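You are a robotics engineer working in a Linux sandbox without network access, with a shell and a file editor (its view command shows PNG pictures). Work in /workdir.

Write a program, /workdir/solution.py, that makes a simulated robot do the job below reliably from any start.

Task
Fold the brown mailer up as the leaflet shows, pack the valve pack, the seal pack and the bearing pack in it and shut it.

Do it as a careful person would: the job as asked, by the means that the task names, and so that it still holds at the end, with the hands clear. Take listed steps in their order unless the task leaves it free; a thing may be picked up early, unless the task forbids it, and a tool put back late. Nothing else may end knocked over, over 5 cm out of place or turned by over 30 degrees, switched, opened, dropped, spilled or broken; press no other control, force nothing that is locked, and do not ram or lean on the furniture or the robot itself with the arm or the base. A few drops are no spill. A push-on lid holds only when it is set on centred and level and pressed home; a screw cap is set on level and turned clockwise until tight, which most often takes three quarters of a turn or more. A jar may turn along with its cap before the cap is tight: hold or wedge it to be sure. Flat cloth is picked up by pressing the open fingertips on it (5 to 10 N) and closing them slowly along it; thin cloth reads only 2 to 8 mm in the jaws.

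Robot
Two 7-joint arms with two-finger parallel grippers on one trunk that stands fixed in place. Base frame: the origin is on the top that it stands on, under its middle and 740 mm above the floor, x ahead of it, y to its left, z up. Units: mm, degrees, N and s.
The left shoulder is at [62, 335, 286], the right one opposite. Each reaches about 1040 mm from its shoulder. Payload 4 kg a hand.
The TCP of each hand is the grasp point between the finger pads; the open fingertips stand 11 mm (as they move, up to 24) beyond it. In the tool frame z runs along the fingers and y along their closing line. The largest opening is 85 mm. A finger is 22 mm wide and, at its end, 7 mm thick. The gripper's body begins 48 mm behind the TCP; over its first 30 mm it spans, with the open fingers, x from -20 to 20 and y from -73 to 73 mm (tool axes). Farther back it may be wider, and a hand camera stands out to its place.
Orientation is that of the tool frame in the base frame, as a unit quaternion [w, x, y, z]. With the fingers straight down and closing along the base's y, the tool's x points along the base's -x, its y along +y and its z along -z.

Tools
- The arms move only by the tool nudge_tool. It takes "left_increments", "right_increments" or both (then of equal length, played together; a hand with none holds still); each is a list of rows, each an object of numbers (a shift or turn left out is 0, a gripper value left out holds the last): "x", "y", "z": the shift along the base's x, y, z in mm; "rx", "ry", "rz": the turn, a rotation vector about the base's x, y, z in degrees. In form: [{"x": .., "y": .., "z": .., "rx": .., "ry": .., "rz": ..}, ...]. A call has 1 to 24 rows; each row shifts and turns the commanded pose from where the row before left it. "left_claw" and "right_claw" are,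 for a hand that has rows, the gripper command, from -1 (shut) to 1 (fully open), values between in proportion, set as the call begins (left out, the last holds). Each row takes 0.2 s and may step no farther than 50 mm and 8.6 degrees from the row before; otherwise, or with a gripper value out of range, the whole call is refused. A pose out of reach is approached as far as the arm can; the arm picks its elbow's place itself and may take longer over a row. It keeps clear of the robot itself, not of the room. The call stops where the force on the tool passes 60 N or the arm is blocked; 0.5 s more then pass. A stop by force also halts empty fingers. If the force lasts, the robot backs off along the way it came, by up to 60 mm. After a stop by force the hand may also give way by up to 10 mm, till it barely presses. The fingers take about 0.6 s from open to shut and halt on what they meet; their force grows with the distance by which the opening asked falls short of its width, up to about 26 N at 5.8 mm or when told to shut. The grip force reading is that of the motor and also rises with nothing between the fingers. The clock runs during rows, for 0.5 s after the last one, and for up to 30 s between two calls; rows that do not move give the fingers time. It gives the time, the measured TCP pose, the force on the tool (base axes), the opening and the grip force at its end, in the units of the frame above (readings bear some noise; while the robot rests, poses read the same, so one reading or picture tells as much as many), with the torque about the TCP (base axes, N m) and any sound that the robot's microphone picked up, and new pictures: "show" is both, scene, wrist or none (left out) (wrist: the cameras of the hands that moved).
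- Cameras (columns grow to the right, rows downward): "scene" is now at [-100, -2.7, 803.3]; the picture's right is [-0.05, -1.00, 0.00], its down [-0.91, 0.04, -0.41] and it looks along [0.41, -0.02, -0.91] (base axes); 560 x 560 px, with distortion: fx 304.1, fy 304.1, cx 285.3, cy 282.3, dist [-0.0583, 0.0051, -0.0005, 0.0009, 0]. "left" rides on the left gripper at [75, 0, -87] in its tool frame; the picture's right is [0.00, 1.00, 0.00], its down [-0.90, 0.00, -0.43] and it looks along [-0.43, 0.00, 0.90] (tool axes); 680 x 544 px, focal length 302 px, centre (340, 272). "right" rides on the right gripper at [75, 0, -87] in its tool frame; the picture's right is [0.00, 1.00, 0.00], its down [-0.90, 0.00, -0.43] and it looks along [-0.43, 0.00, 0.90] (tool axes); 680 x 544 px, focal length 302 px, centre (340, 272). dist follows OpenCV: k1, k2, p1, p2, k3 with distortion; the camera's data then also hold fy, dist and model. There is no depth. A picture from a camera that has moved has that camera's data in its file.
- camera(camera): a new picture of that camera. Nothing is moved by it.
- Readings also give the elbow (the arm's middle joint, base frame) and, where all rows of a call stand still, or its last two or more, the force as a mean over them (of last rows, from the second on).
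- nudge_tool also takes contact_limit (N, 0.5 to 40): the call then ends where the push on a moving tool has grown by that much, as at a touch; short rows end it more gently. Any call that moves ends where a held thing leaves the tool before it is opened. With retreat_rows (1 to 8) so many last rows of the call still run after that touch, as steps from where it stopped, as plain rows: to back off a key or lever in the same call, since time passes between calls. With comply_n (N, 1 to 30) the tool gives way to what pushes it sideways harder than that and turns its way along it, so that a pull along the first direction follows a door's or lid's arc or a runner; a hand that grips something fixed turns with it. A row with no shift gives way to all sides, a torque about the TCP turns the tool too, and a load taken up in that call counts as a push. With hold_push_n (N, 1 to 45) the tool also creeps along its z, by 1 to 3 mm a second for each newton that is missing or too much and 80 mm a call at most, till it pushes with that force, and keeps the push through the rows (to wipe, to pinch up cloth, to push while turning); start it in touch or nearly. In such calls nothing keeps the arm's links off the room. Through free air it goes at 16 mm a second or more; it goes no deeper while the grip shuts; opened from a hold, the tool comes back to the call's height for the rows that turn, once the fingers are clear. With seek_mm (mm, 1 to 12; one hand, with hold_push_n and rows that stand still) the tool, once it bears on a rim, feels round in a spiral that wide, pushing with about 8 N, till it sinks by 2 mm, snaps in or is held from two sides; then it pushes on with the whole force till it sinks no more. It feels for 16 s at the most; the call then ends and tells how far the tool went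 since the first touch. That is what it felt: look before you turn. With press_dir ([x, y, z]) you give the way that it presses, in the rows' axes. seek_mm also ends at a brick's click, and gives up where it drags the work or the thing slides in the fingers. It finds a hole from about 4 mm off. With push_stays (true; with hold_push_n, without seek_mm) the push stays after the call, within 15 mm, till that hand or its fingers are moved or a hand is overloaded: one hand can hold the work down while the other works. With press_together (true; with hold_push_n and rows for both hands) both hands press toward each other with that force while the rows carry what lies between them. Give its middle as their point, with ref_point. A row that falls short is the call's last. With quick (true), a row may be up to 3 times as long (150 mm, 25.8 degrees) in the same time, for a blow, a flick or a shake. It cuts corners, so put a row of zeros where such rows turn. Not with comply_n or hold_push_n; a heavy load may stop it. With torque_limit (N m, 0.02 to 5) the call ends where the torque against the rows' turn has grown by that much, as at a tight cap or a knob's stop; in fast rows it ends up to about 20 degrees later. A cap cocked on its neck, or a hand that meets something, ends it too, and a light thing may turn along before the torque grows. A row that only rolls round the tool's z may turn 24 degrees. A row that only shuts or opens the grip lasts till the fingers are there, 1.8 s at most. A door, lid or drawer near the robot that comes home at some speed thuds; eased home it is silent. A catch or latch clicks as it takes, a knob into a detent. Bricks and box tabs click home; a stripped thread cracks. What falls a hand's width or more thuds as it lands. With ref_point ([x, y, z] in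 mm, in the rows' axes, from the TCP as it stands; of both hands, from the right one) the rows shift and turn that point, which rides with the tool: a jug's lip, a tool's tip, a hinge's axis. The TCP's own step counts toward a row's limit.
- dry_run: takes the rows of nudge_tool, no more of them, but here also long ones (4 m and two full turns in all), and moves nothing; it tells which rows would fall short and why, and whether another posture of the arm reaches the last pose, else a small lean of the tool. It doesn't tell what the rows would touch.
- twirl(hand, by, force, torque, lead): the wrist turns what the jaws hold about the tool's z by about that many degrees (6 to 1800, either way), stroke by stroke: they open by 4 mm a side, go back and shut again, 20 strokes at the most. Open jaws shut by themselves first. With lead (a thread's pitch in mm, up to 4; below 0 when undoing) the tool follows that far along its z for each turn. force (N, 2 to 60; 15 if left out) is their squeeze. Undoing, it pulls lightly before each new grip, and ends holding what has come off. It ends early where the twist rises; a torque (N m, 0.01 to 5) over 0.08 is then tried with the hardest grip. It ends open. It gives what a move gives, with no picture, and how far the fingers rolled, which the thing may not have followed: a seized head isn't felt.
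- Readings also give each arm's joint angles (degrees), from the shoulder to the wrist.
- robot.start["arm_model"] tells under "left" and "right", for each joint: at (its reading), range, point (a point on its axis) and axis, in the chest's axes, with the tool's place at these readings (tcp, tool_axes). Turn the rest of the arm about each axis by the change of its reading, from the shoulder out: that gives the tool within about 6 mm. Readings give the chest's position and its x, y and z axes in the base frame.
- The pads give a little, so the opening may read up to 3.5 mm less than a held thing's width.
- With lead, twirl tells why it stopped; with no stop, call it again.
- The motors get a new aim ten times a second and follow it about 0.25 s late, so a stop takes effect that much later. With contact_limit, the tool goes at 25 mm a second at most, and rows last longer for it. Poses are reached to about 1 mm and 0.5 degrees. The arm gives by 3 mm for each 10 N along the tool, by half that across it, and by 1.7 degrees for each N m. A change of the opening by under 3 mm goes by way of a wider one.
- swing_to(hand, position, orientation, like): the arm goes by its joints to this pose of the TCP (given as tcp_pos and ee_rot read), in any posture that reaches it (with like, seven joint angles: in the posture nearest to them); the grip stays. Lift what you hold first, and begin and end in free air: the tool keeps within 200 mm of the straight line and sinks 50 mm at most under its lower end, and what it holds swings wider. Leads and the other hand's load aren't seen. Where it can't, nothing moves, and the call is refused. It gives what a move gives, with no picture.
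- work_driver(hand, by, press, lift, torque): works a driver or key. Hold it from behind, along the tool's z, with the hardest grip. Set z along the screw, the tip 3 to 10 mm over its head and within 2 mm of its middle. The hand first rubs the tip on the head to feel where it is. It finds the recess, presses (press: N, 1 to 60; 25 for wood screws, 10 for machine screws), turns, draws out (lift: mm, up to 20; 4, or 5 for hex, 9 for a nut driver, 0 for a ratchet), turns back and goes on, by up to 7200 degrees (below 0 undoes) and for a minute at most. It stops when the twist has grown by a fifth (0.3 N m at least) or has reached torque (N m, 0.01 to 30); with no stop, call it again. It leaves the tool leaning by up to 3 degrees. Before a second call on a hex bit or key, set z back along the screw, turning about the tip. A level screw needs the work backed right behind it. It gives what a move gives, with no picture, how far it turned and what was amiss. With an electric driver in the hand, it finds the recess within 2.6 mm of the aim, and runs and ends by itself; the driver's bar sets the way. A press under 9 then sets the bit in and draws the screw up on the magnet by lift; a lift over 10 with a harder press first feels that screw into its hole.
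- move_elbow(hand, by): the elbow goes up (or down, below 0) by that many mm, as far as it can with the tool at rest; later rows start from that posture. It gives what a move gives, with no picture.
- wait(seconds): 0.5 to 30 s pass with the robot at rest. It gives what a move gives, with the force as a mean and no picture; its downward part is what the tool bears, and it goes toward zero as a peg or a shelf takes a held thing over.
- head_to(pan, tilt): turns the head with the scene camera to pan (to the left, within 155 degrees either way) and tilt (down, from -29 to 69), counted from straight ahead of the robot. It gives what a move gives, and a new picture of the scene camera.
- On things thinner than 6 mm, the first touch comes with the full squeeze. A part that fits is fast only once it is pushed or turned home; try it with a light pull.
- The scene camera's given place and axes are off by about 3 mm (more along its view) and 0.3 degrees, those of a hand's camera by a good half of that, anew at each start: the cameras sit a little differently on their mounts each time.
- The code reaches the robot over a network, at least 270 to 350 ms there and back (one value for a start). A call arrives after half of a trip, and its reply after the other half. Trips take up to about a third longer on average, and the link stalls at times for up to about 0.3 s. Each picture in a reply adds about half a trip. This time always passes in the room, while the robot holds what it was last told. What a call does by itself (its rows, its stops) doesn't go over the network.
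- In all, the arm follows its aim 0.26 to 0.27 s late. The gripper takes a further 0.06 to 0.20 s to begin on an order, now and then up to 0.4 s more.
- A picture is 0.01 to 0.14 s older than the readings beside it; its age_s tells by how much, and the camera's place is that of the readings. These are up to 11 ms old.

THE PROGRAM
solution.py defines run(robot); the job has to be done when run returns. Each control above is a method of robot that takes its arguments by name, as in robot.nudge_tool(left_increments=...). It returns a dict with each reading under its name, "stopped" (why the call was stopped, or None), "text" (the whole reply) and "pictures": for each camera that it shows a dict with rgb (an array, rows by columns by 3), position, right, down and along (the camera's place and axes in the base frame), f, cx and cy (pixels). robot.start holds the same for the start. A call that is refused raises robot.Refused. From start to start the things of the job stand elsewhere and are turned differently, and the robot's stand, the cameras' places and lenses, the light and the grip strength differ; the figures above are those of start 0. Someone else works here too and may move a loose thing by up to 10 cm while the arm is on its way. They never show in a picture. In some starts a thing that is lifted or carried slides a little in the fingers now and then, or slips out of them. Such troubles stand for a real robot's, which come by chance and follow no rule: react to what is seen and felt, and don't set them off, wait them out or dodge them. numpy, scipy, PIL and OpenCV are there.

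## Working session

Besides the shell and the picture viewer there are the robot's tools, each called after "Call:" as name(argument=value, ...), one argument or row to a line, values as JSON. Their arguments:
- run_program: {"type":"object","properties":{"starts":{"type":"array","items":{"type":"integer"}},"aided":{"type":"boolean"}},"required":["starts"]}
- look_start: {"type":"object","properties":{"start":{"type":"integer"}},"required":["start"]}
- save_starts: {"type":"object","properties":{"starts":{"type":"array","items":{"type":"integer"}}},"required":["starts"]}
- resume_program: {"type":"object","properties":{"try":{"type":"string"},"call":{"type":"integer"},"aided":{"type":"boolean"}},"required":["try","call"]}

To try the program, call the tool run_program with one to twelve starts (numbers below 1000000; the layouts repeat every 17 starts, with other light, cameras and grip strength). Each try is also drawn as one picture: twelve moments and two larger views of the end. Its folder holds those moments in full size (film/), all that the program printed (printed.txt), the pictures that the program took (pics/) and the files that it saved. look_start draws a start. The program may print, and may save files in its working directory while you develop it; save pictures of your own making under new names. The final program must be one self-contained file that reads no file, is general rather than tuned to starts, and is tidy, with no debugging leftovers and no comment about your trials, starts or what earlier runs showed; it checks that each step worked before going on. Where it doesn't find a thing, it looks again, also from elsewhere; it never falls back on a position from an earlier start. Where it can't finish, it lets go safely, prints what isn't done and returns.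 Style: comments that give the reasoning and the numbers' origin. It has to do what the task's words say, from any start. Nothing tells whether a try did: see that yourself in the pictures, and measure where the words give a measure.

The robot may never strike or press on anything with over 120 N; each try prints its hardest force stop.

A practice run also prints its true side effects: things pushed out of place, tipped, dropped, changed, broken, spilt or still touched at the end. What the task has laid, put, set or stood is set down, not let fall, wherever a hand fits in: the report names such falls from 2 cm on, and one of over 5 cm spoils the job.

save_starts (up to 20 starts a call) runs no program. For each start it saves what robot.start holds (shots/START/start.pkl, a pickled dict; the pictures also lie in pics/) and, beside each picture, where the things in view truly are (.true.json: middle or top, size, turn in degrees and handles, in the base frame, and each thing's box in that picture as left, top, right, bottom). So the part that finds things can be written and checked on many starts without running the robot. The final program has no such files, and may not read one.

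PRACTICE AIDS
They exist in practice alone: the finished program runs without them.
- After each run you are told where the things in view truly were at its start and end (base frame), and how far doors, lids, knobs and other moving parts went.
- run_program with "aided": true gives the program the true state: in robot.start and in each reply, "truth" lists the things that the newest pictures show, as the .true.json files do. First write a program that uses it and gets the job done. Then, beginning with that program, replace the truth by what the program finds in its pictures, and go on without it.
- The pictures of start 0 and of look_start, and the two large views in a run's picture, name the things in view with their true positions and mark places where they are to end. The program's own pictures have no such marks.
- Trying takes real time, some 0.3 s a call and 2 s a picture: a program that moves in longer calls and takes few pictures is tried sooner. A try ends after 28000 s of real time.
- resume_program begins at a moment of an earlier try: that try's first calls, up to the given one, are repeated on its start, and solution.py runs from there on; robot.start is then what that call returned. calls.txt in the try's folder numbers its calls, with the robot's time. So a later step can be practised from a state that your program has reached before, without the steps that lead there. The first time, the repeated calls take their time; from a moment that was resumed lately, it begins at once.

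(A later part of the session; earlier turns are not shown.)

```bash
cd /workdir; cat dev/core.py
```

```text
import collections
import contextlib
import functools
import itertools
import re

import cv2
import numpy as np
from scipy.linalg import block_diag
from scipy.spatial.distance import cdist
from scipy.spatial.transform import Rotation

HANDS = ("left", "right")
OTHER = {"left": "right", "right": "left"}
U, V, W = np.eye(3)


# ---------------------------------------------------------------- geometry

def sin(deg):
    return np.sin(np.radians(deg))


def cos(deg):
    return np.cos(np.radians(deg))


def unit(v):
    v = np.asarray(v, float)
    return v / np.linalg.norm(v)


def turn(axis, deg):
    """Rotation matrix about a unit axis (Rodrigues)."""
    x, y, z = axis
    k = np.array([[0, -z, y], [z, 0, -x], [-y, x, 0]], float)
    return np.eye(3) + sin(deg) * k + (1 - cos(deg)) * k @ k


def frame(z, x):
    """Tool axes with the fingers along z and the camera's side toward x."""
    z = unit(z)
    x = unit(np.asarray(x, float) - z * (z @ x))
    return np.column_stack([x, np.cross(z, x), z])


def heading(deg):
    return np.array([cos(deg), sin(deg), 0.0])


def wrap(deg):
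    return (deg + 180) % 360 - 180


def between(a, b, t):
    """The pose (place, axes) at share t of the way from pose a to pose b."""
    step = Rotation.from_matrix(b[1] @ a[1].T).as_rotvec()
    return a[0] + t * (b[0] - a[0]), Rotation.from_rotvec(t * step).as_matrix() @ a[1]


def shifted(pose, shift):
    return pose[0] + shift, pose[1]


def drawn(pose, mm):
    """The pose drawn back along the fingers."""
    return pose[0] - mm * pose[1][:, 2], pose[1]


def stack(poses):
    return np.array([p[0] for p in poses]), np.array([p[1] for p in poses])


def gap(a, b):
    """Shift (mm) and turn (degrees) from pose a to pose b."""
    c = (np.trace(b[1] @ a[1].T) - 1) / 2
    return np.linalg.norm(b[0] - a[0]), np.degrees(np.arccos(np.clip(c, -1, 1)))


def refine(poses, mm, deg):
    """The same path with no step over mm or deg."""
    out = [poses[0]]
    for a, b in zip(poses, poses[1:]):
        shift, angle = gap(a, b)
        n = int(max(1, np.ceil(shift / mm), np.ceil(angle / deg)))
        out += [between(a, b, k / n) for k in range(1, n)] + [b]
    return out


# -------------------------------------------------------------- the mailer
# Mailer frame: origin under the floor's middle, u along the floor, v toward
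# the lid, w up. Outlines are those of the flat blank in mm, measured in
# rectified hand-camera pictures. The card is 3 mm thick and bends about its
# middle layer.

CARD = 3.0
HINGE_W = CARD / 2
FLOOR_U, FLOOR_V = 108.0, 66.5
WALL_U, FRONT_V, BACK_V = 105.3, 129.5, 129.2
OUTER_U, TOP_U, INNER_U = 171.7, 178.0, 239.0
LID_U, LID_V, WING_U, TUCK_V = 97.0, 259.0, 150.7, 315.5


def mirrored(half):
    return half + [(-u, v) for u, v in half[::-1]]


def make_panels():
    """name: (parent, point on the crease, axis that folds it inward, outline).

    The floor's own angle tips the whole mailer about the back wall's crease."""
    panels = {
        "floor": (None, (0, FLOOR_V), -U, mirrored([(FLOOR_U, -FLOOR_V), (FLOOR_U, FLOOR_V)])),
        "front": ("floor", (0, -FLOOR_V), -U, mirrored(
            [(4, -120.3), (8.5, -124), (10, -FRONT_V), (WALL_U, -FRONT_V), (WALL_U, -FLOOR_V)])),
        "back": ("floor", (0, FLOOR_V), U, mirrored([(WALL_U, FLOOR_V), (WALL_U, BACK_V)])),
        "lid": ("back", (0, BACK_V), U, mirrored([(LID_U, BACK_V), (LID_U, LID_V)])),
        "tuck": ("lid", (0, LID_V), U, mirrored(
            [(92.5, LID_V), (92.5, 298), (90, 306.5), (84, 313), (76, TUCK_V)])),
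    }
    ear = [(WALL_U, 70.3), (163.5, 70.3), (167.3, 74), (167.3, 111.5), (143, 124.5), (WALL_U, 127.3)]
    tabs = [(INNER_U, 22.5), (242, 24.5), (242, 45.5), (INNER_U, 47.5)]
    inner = [(INNER_U, 60.7), (TOP_U, 63.2)]
    sides = {
        "front ear": ("front", WALL_U, [(u, -v) for u, v in ear]),
        "back ear": ("back", WALL_U, ear),
        "outer": ("floor", FLOOR_U, [(FLOOR_U, -67.5), (OUTER_U, -67.5), (OUTER_U, 67.5), (FLOOR_U, 67.5)]),
        "top": ("outer", OUTER_U, [(OUTER_U, -63.3), (TOP_U, -63.3), (TOP_U, 63.3), (OUTER_U, 63.3)]),
        "inner": ("top", TOP_U, [(u, -v) for u, v in (tabs + inner)[::-1]] + tabs + inner),
        "wing": ("lid", LID_U, [(LID_U, 131.5), (110, 135), (125, 146), (138, 162), (WING_U, 186),
                                (WING_U, 233.5), (LID_U, 251.5)]),
    }
    for s in (1, -1):
        for name, (parent, at, outline) in sides.items():
            parent = parent if parent in panels else (parent, s)
            panels[name, s] = (parent, (s * at, 0), -s * V, [(s * u, v) for u, v in outline])
    return panels


def fill(outline, pitch):
    """Points on a flat outline and inside it, about pitch apart, in the middle layer."""
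    ring = np.array(outline, np.float32)
    points = [a + (b - a) * t for a, b in zip(ring, np.roll(ring, -1, 0))
              for t in np.arange(0, 1, 1 / np.ceil(np.linalg.norm(b - a) / pitch))]
    low, high = ring.min(0), ring.max(0)
    points += [(u, v) for u in np.arange(low[0], high[0], pitch) for v in np.arange(low[1], high[1], pitch)
               if cv2.pointPolygonTest(ring, (float(u), float(v)), True) > pitch / 2]
    return np.column_stack([np.array(points), np.full(len(points), HINGE_W)])


def rim(outline, pitch):
    """Points along a flat outline, clear of its corners, and the way along it at each."""
    ring = np.column_stack([outline, np.full(len(outline), HINGE_W)])
    sides = [(a, b - a, int(np.linalg.norm(b - a) / pitch)) for a, b in zip(ring, np.roll(ring, -1, 0))]
    return np.array([(a + side * (k + 0.5) / n, unit(side)) for a, side, n in sides for k in range(n)]).swapaxes(0, 1)


PANELS = make_panels()
EARS = [(name, s) for s in (1, -1) for name in ("back ear", "front ear")]
PANEL_POINTS = {name: fill(panel[3], 10) for name, panel in PANELS.items()}
PANEL_RIMS = {name: rim(panel[3], 6) for name, panel in PANELS.items()}


def line_of(name):
    """A panel and those that it hangs on."""
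    return [name, *line_of(PANELS[name][0])] if name else []


class Mailer:
    """Where the mailer lies and how far each crease is folded (degrees)."""

    def __init__(self, x, y, yaw, folds=None):
        self.x, self.y, self.yaw = x, y, yaw
        self.origin = np.array([x, y, 0.0])
        self.axes = turn(W, yaw)
        self.folds = {name: 0.0 for name in PANELS} | (folds or {})
        self.placed = {}

    def folded(self, folds):
        return Mailer(self.x, self.y, self.yaw, self.folds | folds)

    def rolled(self):
        """How many of the inner walls have been rolled in."""
        return sum(int(self.folds["top", s] > 75) for s in (1, -1))

    def moved(self, x, y, yaw):
        box = Mailer(x, y, yaw)
        box.folds, box.placed = self.folds, self.placed
        return box

    def panel(self, name):
        """Turn and shift that take a point of the flat blank to the mailer frame."""
        if name not in self.placed:
            parent, at, axis, _ = PANELS[name]
            axes, shift = self.panel(parent) if parent else (np.eye(3), np.zeros(3))
            fold, at = turn(axis, self.folds[name]), np.array([*at, HINGE_W])
            self.placed[name] = axes @ fold, shift + axes @ (at - fold @ at)
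        return self.placed[name]

    def on(self, name, flat):
        axes, shift = self.panel(name)
        return np.asarray(flat, float) @ axes.T + shift

    def carry(self, name, pose):
        """Where a hand is that grips a panel, given its pose on the flat blank."""
        return self.on(name, pose[0]), self.panel(name)[0] @ pose[1]

    def to_base(self, points):
        return np.asarray(points, float) @ self.axes.T + self.origin

    def from_base(self, points):
        return (np.asarray(points, float) - self.origin) @ self.axes

    def place(self, pose):
        """A pose of the mailer frame in the base frame."""
        return self.to_base(pose[0]), self.axes @ pose[1]

    def local(self, pose):
        return self.from_base(pose[0]), self.axes.T @ pose[1]

    def points(self, without=()):
        return np.vstack([self.on(n, p) for n, p in PANEL_POINTS.items() if n not in without])

    def faces(self):
        """Both faces of every panel as outlines in the base frame."""
        return [self.to_base(self.on(name, [(*corner, w) for corner in panel[3]]))
                for name, panel in PANELS.items() for w in (0, CARD)]

    def rims(self):
        """Points on all panels' rims in the base frame, with the way along the rim, the panel's normal and its number."""
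        rows = []
        for k, (name, (points, along)) in enumerate(PANEL_RIMS.items()):
            axes = self.axes @ self.panel(name)[0]
            rows.append((self.to_base(self.on(name, points)), along @ axes.T, axes[:, 2] + 0 * along, np.full(len(along), k)))
        return map(np.concatenate, zip(*rows))

    def crease(self, name):
        """A crease's axis and a point on it, in the base frame."""
        _, at, axis, _ = PANELS[name]
        return self.axes @ self.panel(name)[0] @ axis, self.to_base(self.on(name, (*at, HINGE_W)))


# ---------------------------------------------------------------- the robot

PAD_X, PAD_T = 11.0, 7.0


def reach(opening):
    """How far the fingertips stand beyond the TCP: the pads ride on a 57.5 mm link."""
    return np.sqrt(57.5 ** 2 - (opening / 2 - 5.5) ** 2) - 33.3


END = reach(0) * W


@functools.lru_cache
def hand_boxes(opening):
    """The hand as boxes (middles, half sizes) in the tool frame, measured in pictures of it."""
    y, z, out = opening / 2, reach(opening), opening / 85
    boxes = [(-20, 20, -42, 42, -104, -48), (-38, 38, -38, 38, -160, -103), (-57, -30, -20, 20, -121, -83),
             (62, 101, -22, 22, -117, -80), (35, 85, -46, 46, -175, -135), (35, 70, -8, 8, -128, -100),
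             (-43, 43, -43, 43, -330, -160)]
    for x, y0, y1, z0, z1 in [(PAD_X, y, y + PAD_T, z - 37, z), (PAD_X, y, y + 13, z - 40, z - 6),
                              (14, y, y + 22, z - 44, z - 25), (15, y, y + 33, z - 58, z - 42),
                              (20, y * 0.6, 48 + 28 * out, z - 76, z - 58),
                              (20, 0, 64 + 10 * out, -78 - 15 * out, z - 76)]:
        boxes += [(-x, x, y0, y1, z0, z1), (-x, x, -y1, -y0, z0, z1)]
    boxes = np.array(boxes, float)
    return (boxes[:, ::2] + boxes[:, 1::2]) / 2, (boxes[:, 1::2] - boxes[:, ::2]) / 2


CORNERS = np.array(list(itertools.product((-1, 1), repeat=3)), float)


def hand_corners(pose, opening, spare=0.0):
    middles, halves = hand_boxes(opening)
    corners = (middles[:, None] + (halves[:, None] + spare) * CORNERS).reshape(-1, 3)
    return corners @ np.swapaxes(pose[1], -1, -2) + pose[0][..., None, :]


def near_hand(pose, points):
    local = (points - pose[0]) @ pose[1]
    return local[(np.abs(local - (20, 0, -150)) < (105, 100, 200)).all(1)]


def boxes_gap(points, middles, halves):
    """Least distance from the points to the boxes, up to 25."""
    beyond = np.abs(points[:, None] - middles) - halves
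    return (np.linalg.norm(np.maximum(beyond, 0), axis=2) + np.minimum(beyond.max(2), 0)).min(initial=25.0)


def hand_gap(pose, opening, points):
    return boxes_gap(near_hand(pose, points), *hand_boxes(opening))


def hand_and_jaws_gap(pose, opening, points):
    """The second is the gap to the room between the fingers, which they may close on."""
    near = near_hand(pose, points)
    return boxes_gap(near, *hand_boxes(opening)), boxes_gap(near, END - 36 * W, (PAD_X, opening / 2 + PAD_T, 36))


def hand_overlap(pose, opening, points, way):
    """How far the hand has to go along a way to be clear of the points that are in it or just ahead."""
    middles, halves = hand_boxes(opening)
    way = -way @ pose[1] + 1e-9
    offset = middles - near_hand(pose, points)[:, None]
    enter = ((offset - halves * np.sign(way)) / way).max(2)
    leave = ((offset + halves * np.sign(way)) / way).min(2)
    return leave[enter < np.minimum(leave, 20)].max(initial=0.0)


class Arm:
    """One arm as a shoulder, elbow and wrist with the elbow kept up; good to a few degrees.

    Its methods take one pose or arrays of them."""

    def __init__(self, start, hand):
        model = start["arm_model"][hand]
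        chest, origin = np.array(start["chest axes"]).T, np.array(start["chest position"])
        point = np.array([*model["point"], model["tcp"]]) @ chest.T + origin
        self.model = np.array(model["at"]), point, np.array([unit(chest @ axis) for axis in model["axis"]])
        self.shoulder = np.array([*point[0, :2], point[1, 2]])
        self.upper, self.fore, self.tool = np.linalg.norm(point[3::2] - point[1:6:2], axis=1)
        self.limits = np.array(model["range"], float)
        # The two arms are mirror images, so their roll joints count opposite ways.
        sense = np.sign(model["axis"][0][2])
        self.signs = np.array([sense, 1, -sense, 1, -sense, 1, -sense])

    def chain(self, readings):
        """The places of the joints and the TCP, and the joints' axes, for any posture: by the robot's own model."""
        at, points, axes = map(np.copy, self.model)
        for k, angle in enumerate(readings - at):
            spin = turn(axes[k], angle)
            points[k:], axes[k:] = (points[k:] - points[k]) @ spin.T + points[k], axes[k:] @ spin.T
        return points, axes

    def drift(self, readings, rows):
        """The readings before and after each row. The robot moves its joints as little as it can, wherever that takes the elbow."""
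        way = [np.array(readings, float)]
        for row in rows:
            for _ in range(2):
                points, axes = self.chain(way[-1])
                rates = np.hstack([np.radians(np.cross(axes, points[-1] - points[:-1])), axes])
                way.append(way[-1] + np.linalg.pinv(rates.T) @ list(row.values()) / 2)
        return np.array(way[::2])

    def joints(self, pose):
        """Joint angles for a TCP pose; out of reach, those of the straight arm."""
        place, axes = pose
        way = place - self.tool * axes[..., 2] - self.shoulder
        far = np.linalg.norm(way, axis=-1)
        bend = np.arccos(np.clip((far ** 2 - self.upper ** 2 - self.fore ** 2) / (2 * self.upper * self.fore), -1, 1))
        swing = np.arctan2(way[..., 1], way[..., 0])
        lean = np.arccos(way[..., 2] / far) - np.arctan2(self.fore * np.sin(bend), self.upper + self.fore * np.cos(bend))
        x, y, z = np.moveaxis(axes, -2, 0)
        s, c, sf, cf = (f(a)[..., None] for a in (swing, lean + bend) for f in (np.sin, np.cos))
        under, across, along = cf * (c * x + s * y) - sf * z, c * y - s * x, sf * (c * x + s * y) + cf * z
        return self.signs * np.degrees(np.stack(
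            [swing, lean, 0 * lean, bend, np.arctan2(across[..., 2], under[..., 2]),
             np.arccos(np.clip(along[..., 2], -1, 1)), np.arctan2(-along[..., 1], along[..., 0])], -1))

    def pose(self, joints):
        q = joints * self.signs
        upper = Rotation.from_euler("ZY", q[..., :2], degrees=True).as_matrix()
        fore = Rotation.from_euler("ZY", q[..., :2] + q[..., 2:4] * (0, 1), degrees=True).as_matrix()
        axes = fore @ Rotation.from_euler("ZYZ", q[..., 4:] + (0, 0, 180), degrees=True).as_matrix()
        return self.shoulder + self.upper * upper[..., 2] + self.fore * fore[..., 2] + self.tool * axes[..., 2], axes

    def slack(self, q):
        """Way left to the nearest joint limit or to a straight elbow or wrist, roughly in mm at the hand."""
        limits = np.minimum(q - self.limits[:, 0], self.limits[:, 1] - q) * (3, 3, 3, 5, 3, 3, 1.5)
        slack = np.minimum(limits.min(-1), np.minimum(1.5 * (q[..., 3] - 30), 5 * (q[..., 5] - 13)))
        # Along a path, a roll joint that jumps by half a turn has run through its end stop.
        if q.ndim > 1:
            slack[..., 1:][np.abs(np.diff(q, axis=-2)).max(-1) > 150] = -100
        return slack

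    def elbow(self, q):
        swing, lean = q[..., 0] * self.signs[0], q[..., 1]
        return self.shoulder + self.upper * np.stack([sin(lean) * cos(swing), sin(lean) * sin(swing), cos(lean)], -1)

    def balls(self, pose, q, opening):
        """The whole arm as balls (x, y, z, radius), from its foot to the fingers."""
        place, axes = pose
        chain = [self.shoulder * (1, 1, 0.1) + 0 * place, self.shoulder + 0 * place, self.elbow(q),
                 place - self.tool * axes[..., 2], place - 150 * axes[..., 2]]
        links = [a + (b - a) * k / n for a, b, n in zip(chain, chain[1:], (5, 8, 7, 5)) for k in range(n)]
        y, z = opening / 2, reach(opening)
        hand = np.array([(0, 0, -150, 42), (0, 0, -120, 42), (0, 0, -75, 32), (-44, 0, -102, 26),
                         (82, 0, -98, 28), (60, 24, -155, 30), (60, -24, -155, 30)]
                        + [(0, s * a, b, r) for s in (1, -1) for a, b, r in
                           [(48 + y / 4, -68, 24), (y + 16, z - 52, 21), (y + 6, z - 26, 14), (y + 4, z - 8, 13)]])
        middles = np.concatenate([np.stack(links, -2), hand[:, :3] @ np.swapaxes(axes, -1, -2) + place[..., None, :]], -2)
        # The links are 46 mm round; the shoulder's and elbow's housings stand out farther.
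        radii = np.array([65 if k in (5, 13) else 46 for k in range(len(links))] + list(hand[:, 3]))
        return np.concatenate([middles, radii[:, None] + 0 * middles[..., :1]], -1)


def ball_gap(arms, other):
    """Gap from each of a stack of ball sets to all the other balls."""
    other = other.reshape(-1, 4)
    apart = (cdist(arms[..., :3].reshape(-1, 3), other[:, :3]) - other[:, 3]).min(1)
    return (apart.reshape(arms.shape[:-1]) - arms[..., 3]).min(-1)


def post_gap(points):
    """Distance to the head's post: a foot 50 mm round the origin and a rod that leans back."""
    x, y, z = np.moveaxis(points, -1, 0)
    foot = np.sqrt((x - 10) ** 2 + y ** 2 + np.maximum(z - 90, 0) ** 2) - 50
    return np.minimum(foot, np.hypot(x + (z - 100) / 5, y) - 30)
```

```bash
cd /workdir; cat dev/q48.py; cat dev/dbg.py; cat dev/scene.py
```

```text
# predicted elbow gap to obstacles on every nudge call against the real one
exec(open('/workdir/dev/rl.py').read())
for d in sys.argv[1:]:
    L,rig=load_run(d); sn=[k for k in L['snaps'] if k!='taken']
    if not sn: continue
    L,rig,sc,ch=load_snap(d,min(sn)); prev=None; out=[]
    G=lambda e: np.min([o(np.atleast_2d(e)) for o in rig.obstacles],0)
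    for c,nm,k,x in L['replies']:
        if nm=='nudge_tool' and prev is not None:
            for h in HANDS:
                if h+'_increments' in k:
                    arm=rig.arms[h]; R=arm.drift(prev[h+'_joint angles'],k[h+'_increments']); E=np.array([arm.chain(a)[0][3] for a in R]); g=G(E)
                    rig.reply=x; real=G(rig.joint_places(h)[3])[0]; plan=G(arm.elbow(arm.joints(rig.pose(h))))[0]
                    if g.min()<115 or real<115 or abs(R[:,5]).min()<9: out.append(f"{c}{h[0]}:n{len(R)-1} pred{g.min():.0f}@{g.argmin()} real{real:.0f} plan{plan:.0f} q6 {abs(R[:,5]).min():.0f}")
        if 'left_joint angles' in x: prev=x
    print(d,len(out),' | '.join(out[:10]))


# ---- development helpers (not part of the final program)
import pickle, time, traceback, copy
np.set_printoptions(precision=1,suppress=True,linewidth=250)
MOCK=globals().get('MOCK',False)
OVERRIDE=globals().get('OVERRIDE',False)
NAMES={'front wall':'front','back wall':'back','lid':'lid','tuck flap':'tuck'}
for _s,_n in ((1,'right'),(-1,'left')):
    for _a,_b in (('front ear','front ear'),('back ear','back ear'),('outer wall','outer'),('wall top','top'),('inner wall','inner'),('lid wing','wing')): NAMES[f'{_n} {_a}']=(_b,_s)
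def short(n): return n if isinstance(n,str) else ''.join(w[0] for w in n[0].split())+'+-'[n[1]<0]
class D: log=None; truth={}; fresh=set(); job=None; looks=[]; calls=0; brief=[]; seen={}; replies=[]; snaps={}
def say(*a,brief=False):
    line=' '.join(map(str,a))
    if D.log: D.log.write(line+'\n'); D.log.flush()
    if brief: D.brief.append(line)
def now(): return f"[{D.calls} {D.job.rig.reply['time_s']:.0f}s]"
class Rec:
    def __init__(s,r): s.r=r; s.start=r.start; s.Refused=r.Refused; s.note(r.start)
    def note(s,x):
        if x.get('pictures'):
            for t in x.get('truth') or []:
                n=t['name'].replace('brown mailer ',''); D.truth[n]=t; D.fresh.add(n)
    def __getattr__(s,n):
        def f(**k):
            x=getattr(s.r,n)(**k); D.calls+=1; s.note(x)
            if not MOCK: D.replies.append((D.calls,n,k,{a:({c:{i:j for i,j in p.items() if i!='rgb'} for c,p in b.items()} if a=='pictures' and b else b) for a,b in x.items() if a!='arm_model'}))
            return x
        return f
def true_box(old):
    m=D.truth.get('brown mailer') if 'brown mailer' in D.fresh else None
    folds={NAMES[n]:t['now'] for n,t in D.truth.items() if n in NAMES and n in D.fresh}
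    return (Mailer(*m['centre'][:2],m['yaw'],old.folds|folds) if m else old.folded(folds)),folds,m
def pack_box(b): return (b.x,b.y,b.yaw,dict(b.folds))
def tilt_of(p):
    a=p[1]; c=a[:,0]; return f"lean({np.degrees(np.arctan2(-a[0,2],-a[2,2])):.0f},{np.degrees(np.arcsin(np.clip(-a[1,2],-1,1))):.0f},{'+-'[int(c[np.abs(c[:2]).argmax()]<0)]}{'uv'[np.abs(c[:2]).argmax()]})@{(p[0]+a@END).round()}"
def wrapm(cls,name):
    def deco(f):
        old=getattr(cls,name); setattr(cls,name,lambda s,*a,**k: f(old,s,*a,**k))
    return deco
FITS=[]
@wrapm(Eyes,'fit')
def _(old,s,*a,**k):
    f=old(s,*a,**k); FITS.append(f); return f
@wrapm(Scene,'look')
def _(old,s,*a,**k):
    if MOCK: return old(s,*a,**k)
    D.fresh=set(); del FITS[:]; c=D.calls; t=time.process_time()
    rec=dict(call=c,guess=pack_box(s.box),doubts=dict(s.doubts),mounts=s.eyes.mounts,doubt=s.eyes.doubt,levels=dict(s.eyes.levels))
    g=s.box; box=old(s,*a,**k); fit=next((f for f in FITS if f.box is box),FITS[-1]); T,folds,m=true_box(box)
    rec|=dict(fit=pack_box(box),true=pack_box(T),known=list(folds),floor=bool(m)); D.looks.append(rec)
    line=f"  look{now()} ({box.x:.0f},{box.y:.0f},{box.yaw:.0f}) shift {apart(g,box):.0f} edges {fit.edges} stray {fit.stray:.3f} n{len(FITS)} cpu {time.process_time()-t:.1f}"
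    ch={n:a for n,a in box.folds.items() if abs(a-D.seen.get(n,0))>2.5 or rec['doubts'].get(n,0)>7}; D.seen|=ch
    line+=' '+' '.join(f"{short(n)}={a:.0f}"+(f"~{fit.spread[n]:.0f}" if fit.spread.get(n,0)>2.5 else '') for n,a in ch.items())
    if D.truth:
        bad={n:a for n,a in folds.items() if abs(a-box.folds[n])>3.5}
        line+=(f" | err {apart(T,box):.1f}"+(f" tilt {m['tilt']:.0f}" if m['tilt']>2 else '') if m else ' | nofloor')+''.join(f" {short(n)}:{box.folds[n]:.0f}/{a:.0f}" for n,a in bad.items())
        if OVERRIDE:
            big={n:a for n,a in bad.items() if abs(a-box.folds[n])>9 and n[0]!='top' or n[0]=='top' and abs(a-box.folds[n])>25}
            if big or apart(T,box)>7:
                s.box=box=T.folded({n:0 for n in PANELS if n not in s.doubts and abs(T.folds[n])<6}); line+=' OVERRIDE'; D.brief.append(f'OVR{D.calls}')
    say(line); return box
@wrapm(Rig,'play')
def _(old,s,paths,*a,**k):
    r=old(s,paths,*a,**k); m=D.job.scene.box
    if m and not MOCK:
        extra=[l[:90] for l in s.reply['text'].split('\n') if any(w in l for w in ('sound','hear','click','reach','itself','crack'))]+[str(s.reply['stopped'])[:110]]*bool(s.reply['stopped'])
        say('   ',now(),*[f"{h[0]}{m.from_base(s.point(h,(0,0,reach(s.opening[h])))).round()} F{s.force(h)@m.axes} w{s.width(h)}" for h in paths],*extra)
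    return r
@wrapm(Job,'approach')
def _(old,s,step):
    try: w=old(s,step)
    except Trouble as e:
        say('  approach failed:',e,len(step.plans),len(step.holds),[(round(p.score),p.hand) for p in s.chooser.pairings(step,s.scene.box)][:8]); raise
    say(f"  way{now()} {w.score:.0f}",w.hand,tilt_of(w.plan.poses[0]),'hold',tilt_of(w.hold.poses[-1])); return w
@wrapm(Chooser,'places')
def _(old,s,box):
    t=time.process_time(); w,p=old(s,box); say('places',*[np.round([b.x,b.y,b.yaw]) for b in (box,w,p)],'cpu',round(time.process_time()-t)); return w,p
def pack_line(s,name):
    p=s.packs.get(name); t=D.truth.get(name) if name in D.fresh else None
    return f"{name} {p and np.round(p[:3])} {p and p.size} true {t and np.round([*t['centre'],t['yaw']])}"
@wrapm(Scene,'search')
def _(old,s,name,*a):
    D.fresh=set(); c=D.calls; r=old(s,name,*a); say('  search',now(),D.calls-c,pack_line(s,name)); return r
@wrapm(Job,'reach_over')
def _(old,s,*a):
    r=old(s,*a)
    if r: h,g,t=r; say('  grasp',h,g.jaws,tilt_of(g.poses[0]),'to',t[0].round())
    else: say('  no arm can move it')
    return r
@wrapm(Rig,'route')
def _(old,s,goals,*a):
    t=time.process_time(); r=old(s,goals,*a); t=time.process_time()-t
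    if r is None:
        for h,p in goals.items():
            o=s.survey(OTHER[h],stack([s.pose(OTHER[h])]),0)[1]; say('   margins',h,s.margins(h,stack([s.pose(h)]),s.opening[h],o,a[0]),s.margins(h,stack([p]),s.opening[h],o,a[0]))
    if r is None or t>4: say('  route','FAILED' if r is None else 'slow',round(t),{h:p[0].round() for h,p in goals.items()})
    return r
@wrapm(Scene,'survey')
def _(old,s):
    old(s)
    for n in PACK_SIZES: say(' ',pack_line(s,n))
    if not MOCK: pickle.dump(dict(table=vars(s.room.table),room={k:v for k,v in vars(s.room).items() if k!='table'},box=(s.box.x,s.box.y,s.box.yaw),packs={n:tuple(p) for n,p in s.packs.items()},reply={k:v for k,v in s.rig.reply.items() if k!='pictures'}),open('scene.pkl','wb'))
def action(name):
    @wrapm(Job,name)
    def _(old,s,*a):
        label=' '.join([name]+[getattr(x,'__name__',None) or (short(x) if isinstance(x,(str,tuple)) and name not in('drag','tip_floor') else str(x) if isinstance(x,int) else '') for x in a]).strip()
        if name=='tip_floor': say('  tip',round(a[0].score),a[0].hand,tilt_of(a[0].plan.poses[1]),'hold',tilt_of(a[0].hold.poses[-1]))
        say(label,now()); D.brief.append(label.replace(' pack','').replace(' ','_'))
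        try: return old(s,*a)
        except Trouble as e: say('  !!',type(e).__name__,e,now()); D.brief.append(f'!!({str(e)[:50]})@{D.calls}'); raise
for _n in 'swing prise haul drag tip_floor overfold fold_ear bend roll carry fold_wing shut push_lid stand_back'.split(): action(_n)
@wrapm(Rig,'raise_elbow')
def _(old,s,h,*x):
    c,t=D.calls,s.reply['time_s']; off=lambda: np.linalg.norm(s.arms[h].elbow(s.arms[h].joints(s.pose(h)))-s.reply[h+'_elbow']); a=off(); p=s.pose(h)
    old(s,h,*x)
    if D.calls>c or a>60: say('    elbow',now(),h,round(a),'->',round(off()),f"{s.reply['time_s']-t:.1f}s tool {gap(p,s.pose(h))[0]:.1f}",s.reply['stopped'] or '')
@wrapm(Rig,'take_posture')
def _(old,s,h,w,*x):
    c,q,t,p=D.calls,s.angles(h),s.reply['time_s'],s.pose(h); old(s,h,w,*x)
    if D.calls>c and x: say('    swing',now(),h,q.round(),s.angles(h).round(),f"{s.reply['time_s']-t:.1f}s tool {gap(p,s.pose(h))[0]:.1f}",s.reply['stopped'] or '')
    if D.calls>c and w>30: say('  !! swing_to',now(),h,q,s.angles(h)); D.brief.append(f'SWING@{D.calls}')
@wrapm(Rig,'right_wrist')
def _(old,s,h,c):
    if s.angles(h)[5]<0: say('  !! flipped',now(),h,s.angles(h)); D.brief.append(f'FLIP@{D.calls}')
    old(s,h,c)
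@wrapm(Chooser,'easier_place')
def _(old,s,*a):
    t=time.process_time(); r=old(s,*a); say('  !! easier',r and np.round([r.x,r.y,r.yaw]),'cpu',round(time.process_time()-t)); return r
def snap(j):
    sc,r=j.scene,j.rig
    if MOCK or not sc.box: return
    D.snaps[D.calls]=dict(box=pack_box(sc.box),work=j.work and pack_box(j.work),doubts=dict(sc.doubts),packs={n:tuple(p) for n,p in sc.packs.items()},eyes=(sc.eyes.mounts,sc.eyes.doubt,dict(sc.eyes.levels)),
        rig={k:copy.deepcopy(getattr(r,k)) for k in 'aim opening pressing gripping laden'.split()},hold=j.hold and tuple(j.hold),reply={k:v for k,v in r.reply.items() if k!='pictures'})
    D.snaps['taken']=j.taken
for _n in ('attempt','pack'):
    @wrapm(Job,_n)
    def _(old,s,*a):
        snap(s); return old(s,*a)
def restore(robot,folder,call):
    L=pickle.load(open(f'/workdir/runs/{folder}/log.pkl','rb')); d=L['snaps'][call]; S=pickle.load(open(f'/workdir/runs/{folder}/scene.pkl','rb')); pickle.dump(S,open('scene.pkl','wb'))
    robot.start=L['start']; D.calls=call
    j=Job(robot); sc,r=j.scene,j.rig; vars(r).update(d['rig']); r.reply=d['reply']; j.hold=d['hold'] and Plan(*d['hold']); j.taken=L['snaps']['taken']
    sc.room=Room.__new__(Room); vars(sc.room).update(S['room']); sc.room.table=Rectangle.__new__(Rectangle); vars(sc.room.table).update(S['table']); r.obstacles.append(lambda p: sc.room.gap(p))
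    sc.box=sc.seen=Mailer(*d['box']); j.work=d.get('work') and Mailer(*d['work']); sc.doubts=d['doubts']; sc.packs={n:Pack(*p[:4]) for n,p in d['packs'].items()}; sc.eyes.mounts,sc.eyes.doubt,sc.eyes.levels=d['eyes']; j.chooser=Chooser(r,sc.room)
    return j
def resumed(robot):
    if robot.start['time_s']<1: return _plain(robot)
    near=lambda R: np.linalg.norm(np.subtract(pickle.load(open(f'/workdir/runs/{R[0]}/log.pkl','rb'))['snaps'][R[1]]['reply']['left_tcp_pos'],robot.start['left_tcp_pos']))
    R=min(RESUME,key=near) if isinstance(RESUME,list) else RESUME
    j=restore(robot,*R[:2])
    try: R[2](j)
    except Trouble as e: print('Stopped',e)
    j.stand_back()
_plain=run
_run=resumed if 'RESUME' in globals() else run
_init=Job.__init__
def _keep(s,r): _init(s,r); D.job=s
Job.__init__=_keep
def run(robot):
    D.log=open(globals().get('LOG','log.txt'),'w'); t=time.process_time()
    try: _run(Rec(robot))
    except Exception: say(traceback.format_exc()); print(traceback.format_exc()[-900:])
    finally:
        if not MOCK: pickle.dump(dict(looks=D.looks,replies=D.replies,snaps=D.snaps,start={k:v for k,v in D.job.rig.robot.start.items() if k!='pictures'}),open('log.pkl','wb'))
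        print(' '.join(D.brief[-globals().get('TAIL',8):]),now(),'cpu',round(time.process_time()-t))


# --------------------------------------------------------------- the scene

# A pack counts as found from SURE on. A fit is poor if more than STRAY of its outline shows no card;
# the finished box is smaller, and its shaded inside shows little colour.
SURE, STRAY = 0.5, 0.06
# Degrees by which a fold may be off: of a panel that was just worked on, and of one that is locked in.
MOVED, LOCKED = 15.0, 1.5
# The same in mm for the place: of a mailer that was held or left alone, and of one that has slid.
STAYED, SLID = 1.5, 6.0


def is_good(fit):
    return fit.stray < STRAY * (1 + fit.box.rolled()) and fit.edges > 60


def preferred(views, fit, other):
    """The fit that was expected, unless the other takes in a tenth more card, or some more and fits clearly more edges."""
    own, gain = agreement(views, fit.box), agreement(views, other.box) - agreement(views, fit.box)
    return other if gain > 0.1 * abs(own) or gain > 0 and other.edges > 1.15 * fit.edges else fit


class Scene:
    """What is known of the room, the mailer and the packs that lie about, and the looks that keep it true."""

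    def __init__(self, rig):
        self.rig, self.eyes = rig, Eyes(rig)
        self.room, self.box, self.packs = None, None, {}
        # box is the mailer as expected, seen the mailer at the last look that fitted well.
        self.seen, self.in_doubt, self.doubts = None, False, {}

    def cloud(self, without=None):
        """Points on all that a hand could brush."""
        return np.vstack([self.box.to_base(self.box.points()), *(pack.points() for name, pack in self.packs.items() if name != without)])

    def head_view(self, pan, tilt=60):
        return self.eyes.view("scene", self.rig.turn_head(pan, tilt))

    def head_to(self, point):
        """The head turns about an axis 160 mm behind the origin, 800 mm up."""
        x, y = point[0] + 160, point[1]
        return self.head_view(np.degrees(np.arctan2(y, x)), min(np.degrees(np.arctan2(800, np.hypot(x, y) - 60)), 68))

    def panorama(self):
        return [self.head_view(pan) for pan in (-125, -60, 125, 60, 0)]

    def survey(self):
        rig, eyes = self.rig, self.eyes
        views = [eyes.view(camera, rig.robot.start["pictures"][camera]) for camera in CAMERA_NAMES]
        for hand in HANDS:
            rig.take_posture(hand, 25)
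        for _ in range(2):
            views += self.panorama()
            table = find_table([view for view in views if view.camera == "scene"])
            self.box = table and find_blank(views, table)
            if self.box:
                break
            # The arms may hide it: they go straight up, and all cameras look again.
            rig.play({hand: [shifted(rig.aim[hand], 120 * W)] for hand in HANDS})
            views += [eyes.view(hand) for hand in HANDS]
        else:
            raise Trouble("the mailer is not in sight")
        eyes.learn_colours(views, self.box)
        fit = eyes.fit(views, self.box, {}, 8)
        eyes.adopt(fit)
        self.box = self.seen = fit.box
        self.room = Room([view for view in views if view.camera == "scene"], table, self.box)
        rig.obstacles.append(lambda points: self.room.gap(points))
        # From where they wait, the arms hide other parts of the table.
        self.park()
        views += [self.head_to(foot) for foot, *_ in self.room.leaflets if foot[0] > 0] + [eyes.view(hand) for hand in HANDS]
        self.room = Room([view for view in views if view.camera == "scene"], table, self.box)
        self.find_packs(PACK_SIZES, itertools.chain([views], self.tour()))

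    def park(self, hands=HANDS):
        return self.rig.go({hand: pose for hand in hands if (pose := self.rig.parked(hand))}, self.cloud())

    def expect(self, folds, doubt=MOVED):
        """Take these creases to be folded about so till the next look. Those that were never bent stay flat."""
        self.box = self.box.folded(folds)
        self.doubts |= {name: doubt for name, angle in folds.items() if angle}

    def look(self):
        """Find the mailer's place and folds anew, starting from what is expected."""
        eyes = self.eyes
        views = [self.head_to(self.box.origin), *map(eyes.view, HANDS)]
        fit = preferred(views, *(self.fitted(views, self.box, far) for far in (STAYED, SLID)))
        if is_good(fit) and fit.edges > 150 and not any(self.box.folds[ear] for ear in EARS):
            eyes.adopt(fit)
        guesses = self.other_guesses(views)
        while not is_good(fit) and (guess := next(guesses, None)):
            fit = preferred(views, fit, self.fitted(views, guess, SLID))
        # Card creeps, a panel may still lean on the finger that bent it, and what stays hidden stays in doubt.
        self.doubts |= {name: max(np.hypot(fit.spread[name], 2.5), 0.6 * doubt) for name, doubt in self.doubts.items()
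                        if doubt > LOCKED and fit.spread[name] < 3.3}
        self.doubts = {name: doubt for name, doubt in self.doubts.items() if name not in EARS}
        self.box, self.in_doubt = fit.box, not is_good(fit)
        self.seen = self.seen if self.in_doubt else self.box
        return self.box

    def other_guesses(self, views):
        """The last step may have come to nothing, the mailer may have slid, or someone may have moved it."""
        earlier = [self.seen] * (self.seen is not self.box)
        yield from earlier
        yield climbed(views, self.box)
        if not any(self.seen.folds.values()) and (blank := find_blank(views, self.room.table)):
            yield blank.folded(self.box.folds)
        for box in [self.box, *earlier]:
            yield climbed(views, sought(views, box))

    def fitted(self, views, guess, far):
        """The better of two fits: from the guess, and from the folds that a sweep of each doubtful panel finds."""
        other = guess
        for name in PANELS:
            if self.doubts.get(name, 0) > MOVED / 2:
                found = swept(views, other, name)
                # From 45 degrees on an ear is seen against other card; then the way it was folded tells more than its outline.
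                if name not in EARS or found.folds[name] < 45:
                    other = found
        guesses = [guess, other][:1 + (max(abs(other.folds[name] - guess.folds[name]) for name in PANELS) > 10)]
        loose = {name: min(doubt, 4) if name in EARS else doubt for name, doubt in self.doubts.items()}
        fits = [self.eyes.fit(views, box, loose, far) for box in guesses]
        return max(fits, key=lambda fit: agreement(views, fit.box))

    def tour(self):
        """Views from ever new places: each hand looks into the box, if that stands, and down all round its arm's foot."""
        places = [(hand, self.rig.overhead(hand, bearing, 380, 240)) for bearing in (0, 65, -50, 130) for hand in HANDS]
        if self.box.rolled():
            inside = [(hand, self.box.place(((0, 0, 130), frame(-W, side)))) for hand in HANDS for side in (U, -U, -V)]
            places.insert(0, max(inside, key=lambda item: self.rig.survey(item[0], stack(item[1:]), 85)[0][0]))
        for hand, pose in places:
            if self.rig.go({hand: pose}, self.cloud()):
                yield [self.eyes.view(hand), self.head_to(pose[0])]

    def search(self, name, last=None):
        """A pack, looked for from where the hands are and then from elsewhere; it may have been moved or have tumbled."""
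        rig = self.rig
        near = last[:2] if last else min((rig.pose(hand)[0] for hand in HANDS), key=lambda place: place[2])
        views = [*map(self.eyes.view, HANDS), self.head_to(near)]
        pack, odds = fit_pack(views, name, [last[:2]], self.room.open, last.size != PACK_SIZES[name]) if last else (None, 0)
        if odds > SURE:
            self.packs[name] = pack
        else:
            self.find_packs([name], itertools.chain([views], self.tour()), tumbled=True)
        return self.packs.get(name)

    def rule_out(self, name):
        """What no arm can get to may be something else that looks like the pack, so that spot is searched no more."""
        self.room.open &= ~grown(painted([self.packs.pop(name).footprint()]), 3)

    def find_packs(self, names, looks, tumbled=False):
        """Go on looking till each of these packs has been seen well; failing that, the best sight of it counts."""
        sure = dict.fromkeys(names, 0)
        for name in names:
            self.packs.pop(name, None)
        for views in looks:
            seeds = pack_seeds(views, self.room.open)
            for name in [name for name in names if sure[name] < SURE]:
                pack, odds = fit_pack(views, name, seeds, self.room.open, tumbled)
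                if pack and odds > sure[name]:
                    self.packs[name], sure[name] = pack, odds
            if min(sure.values()) >= SURE:
                return
```

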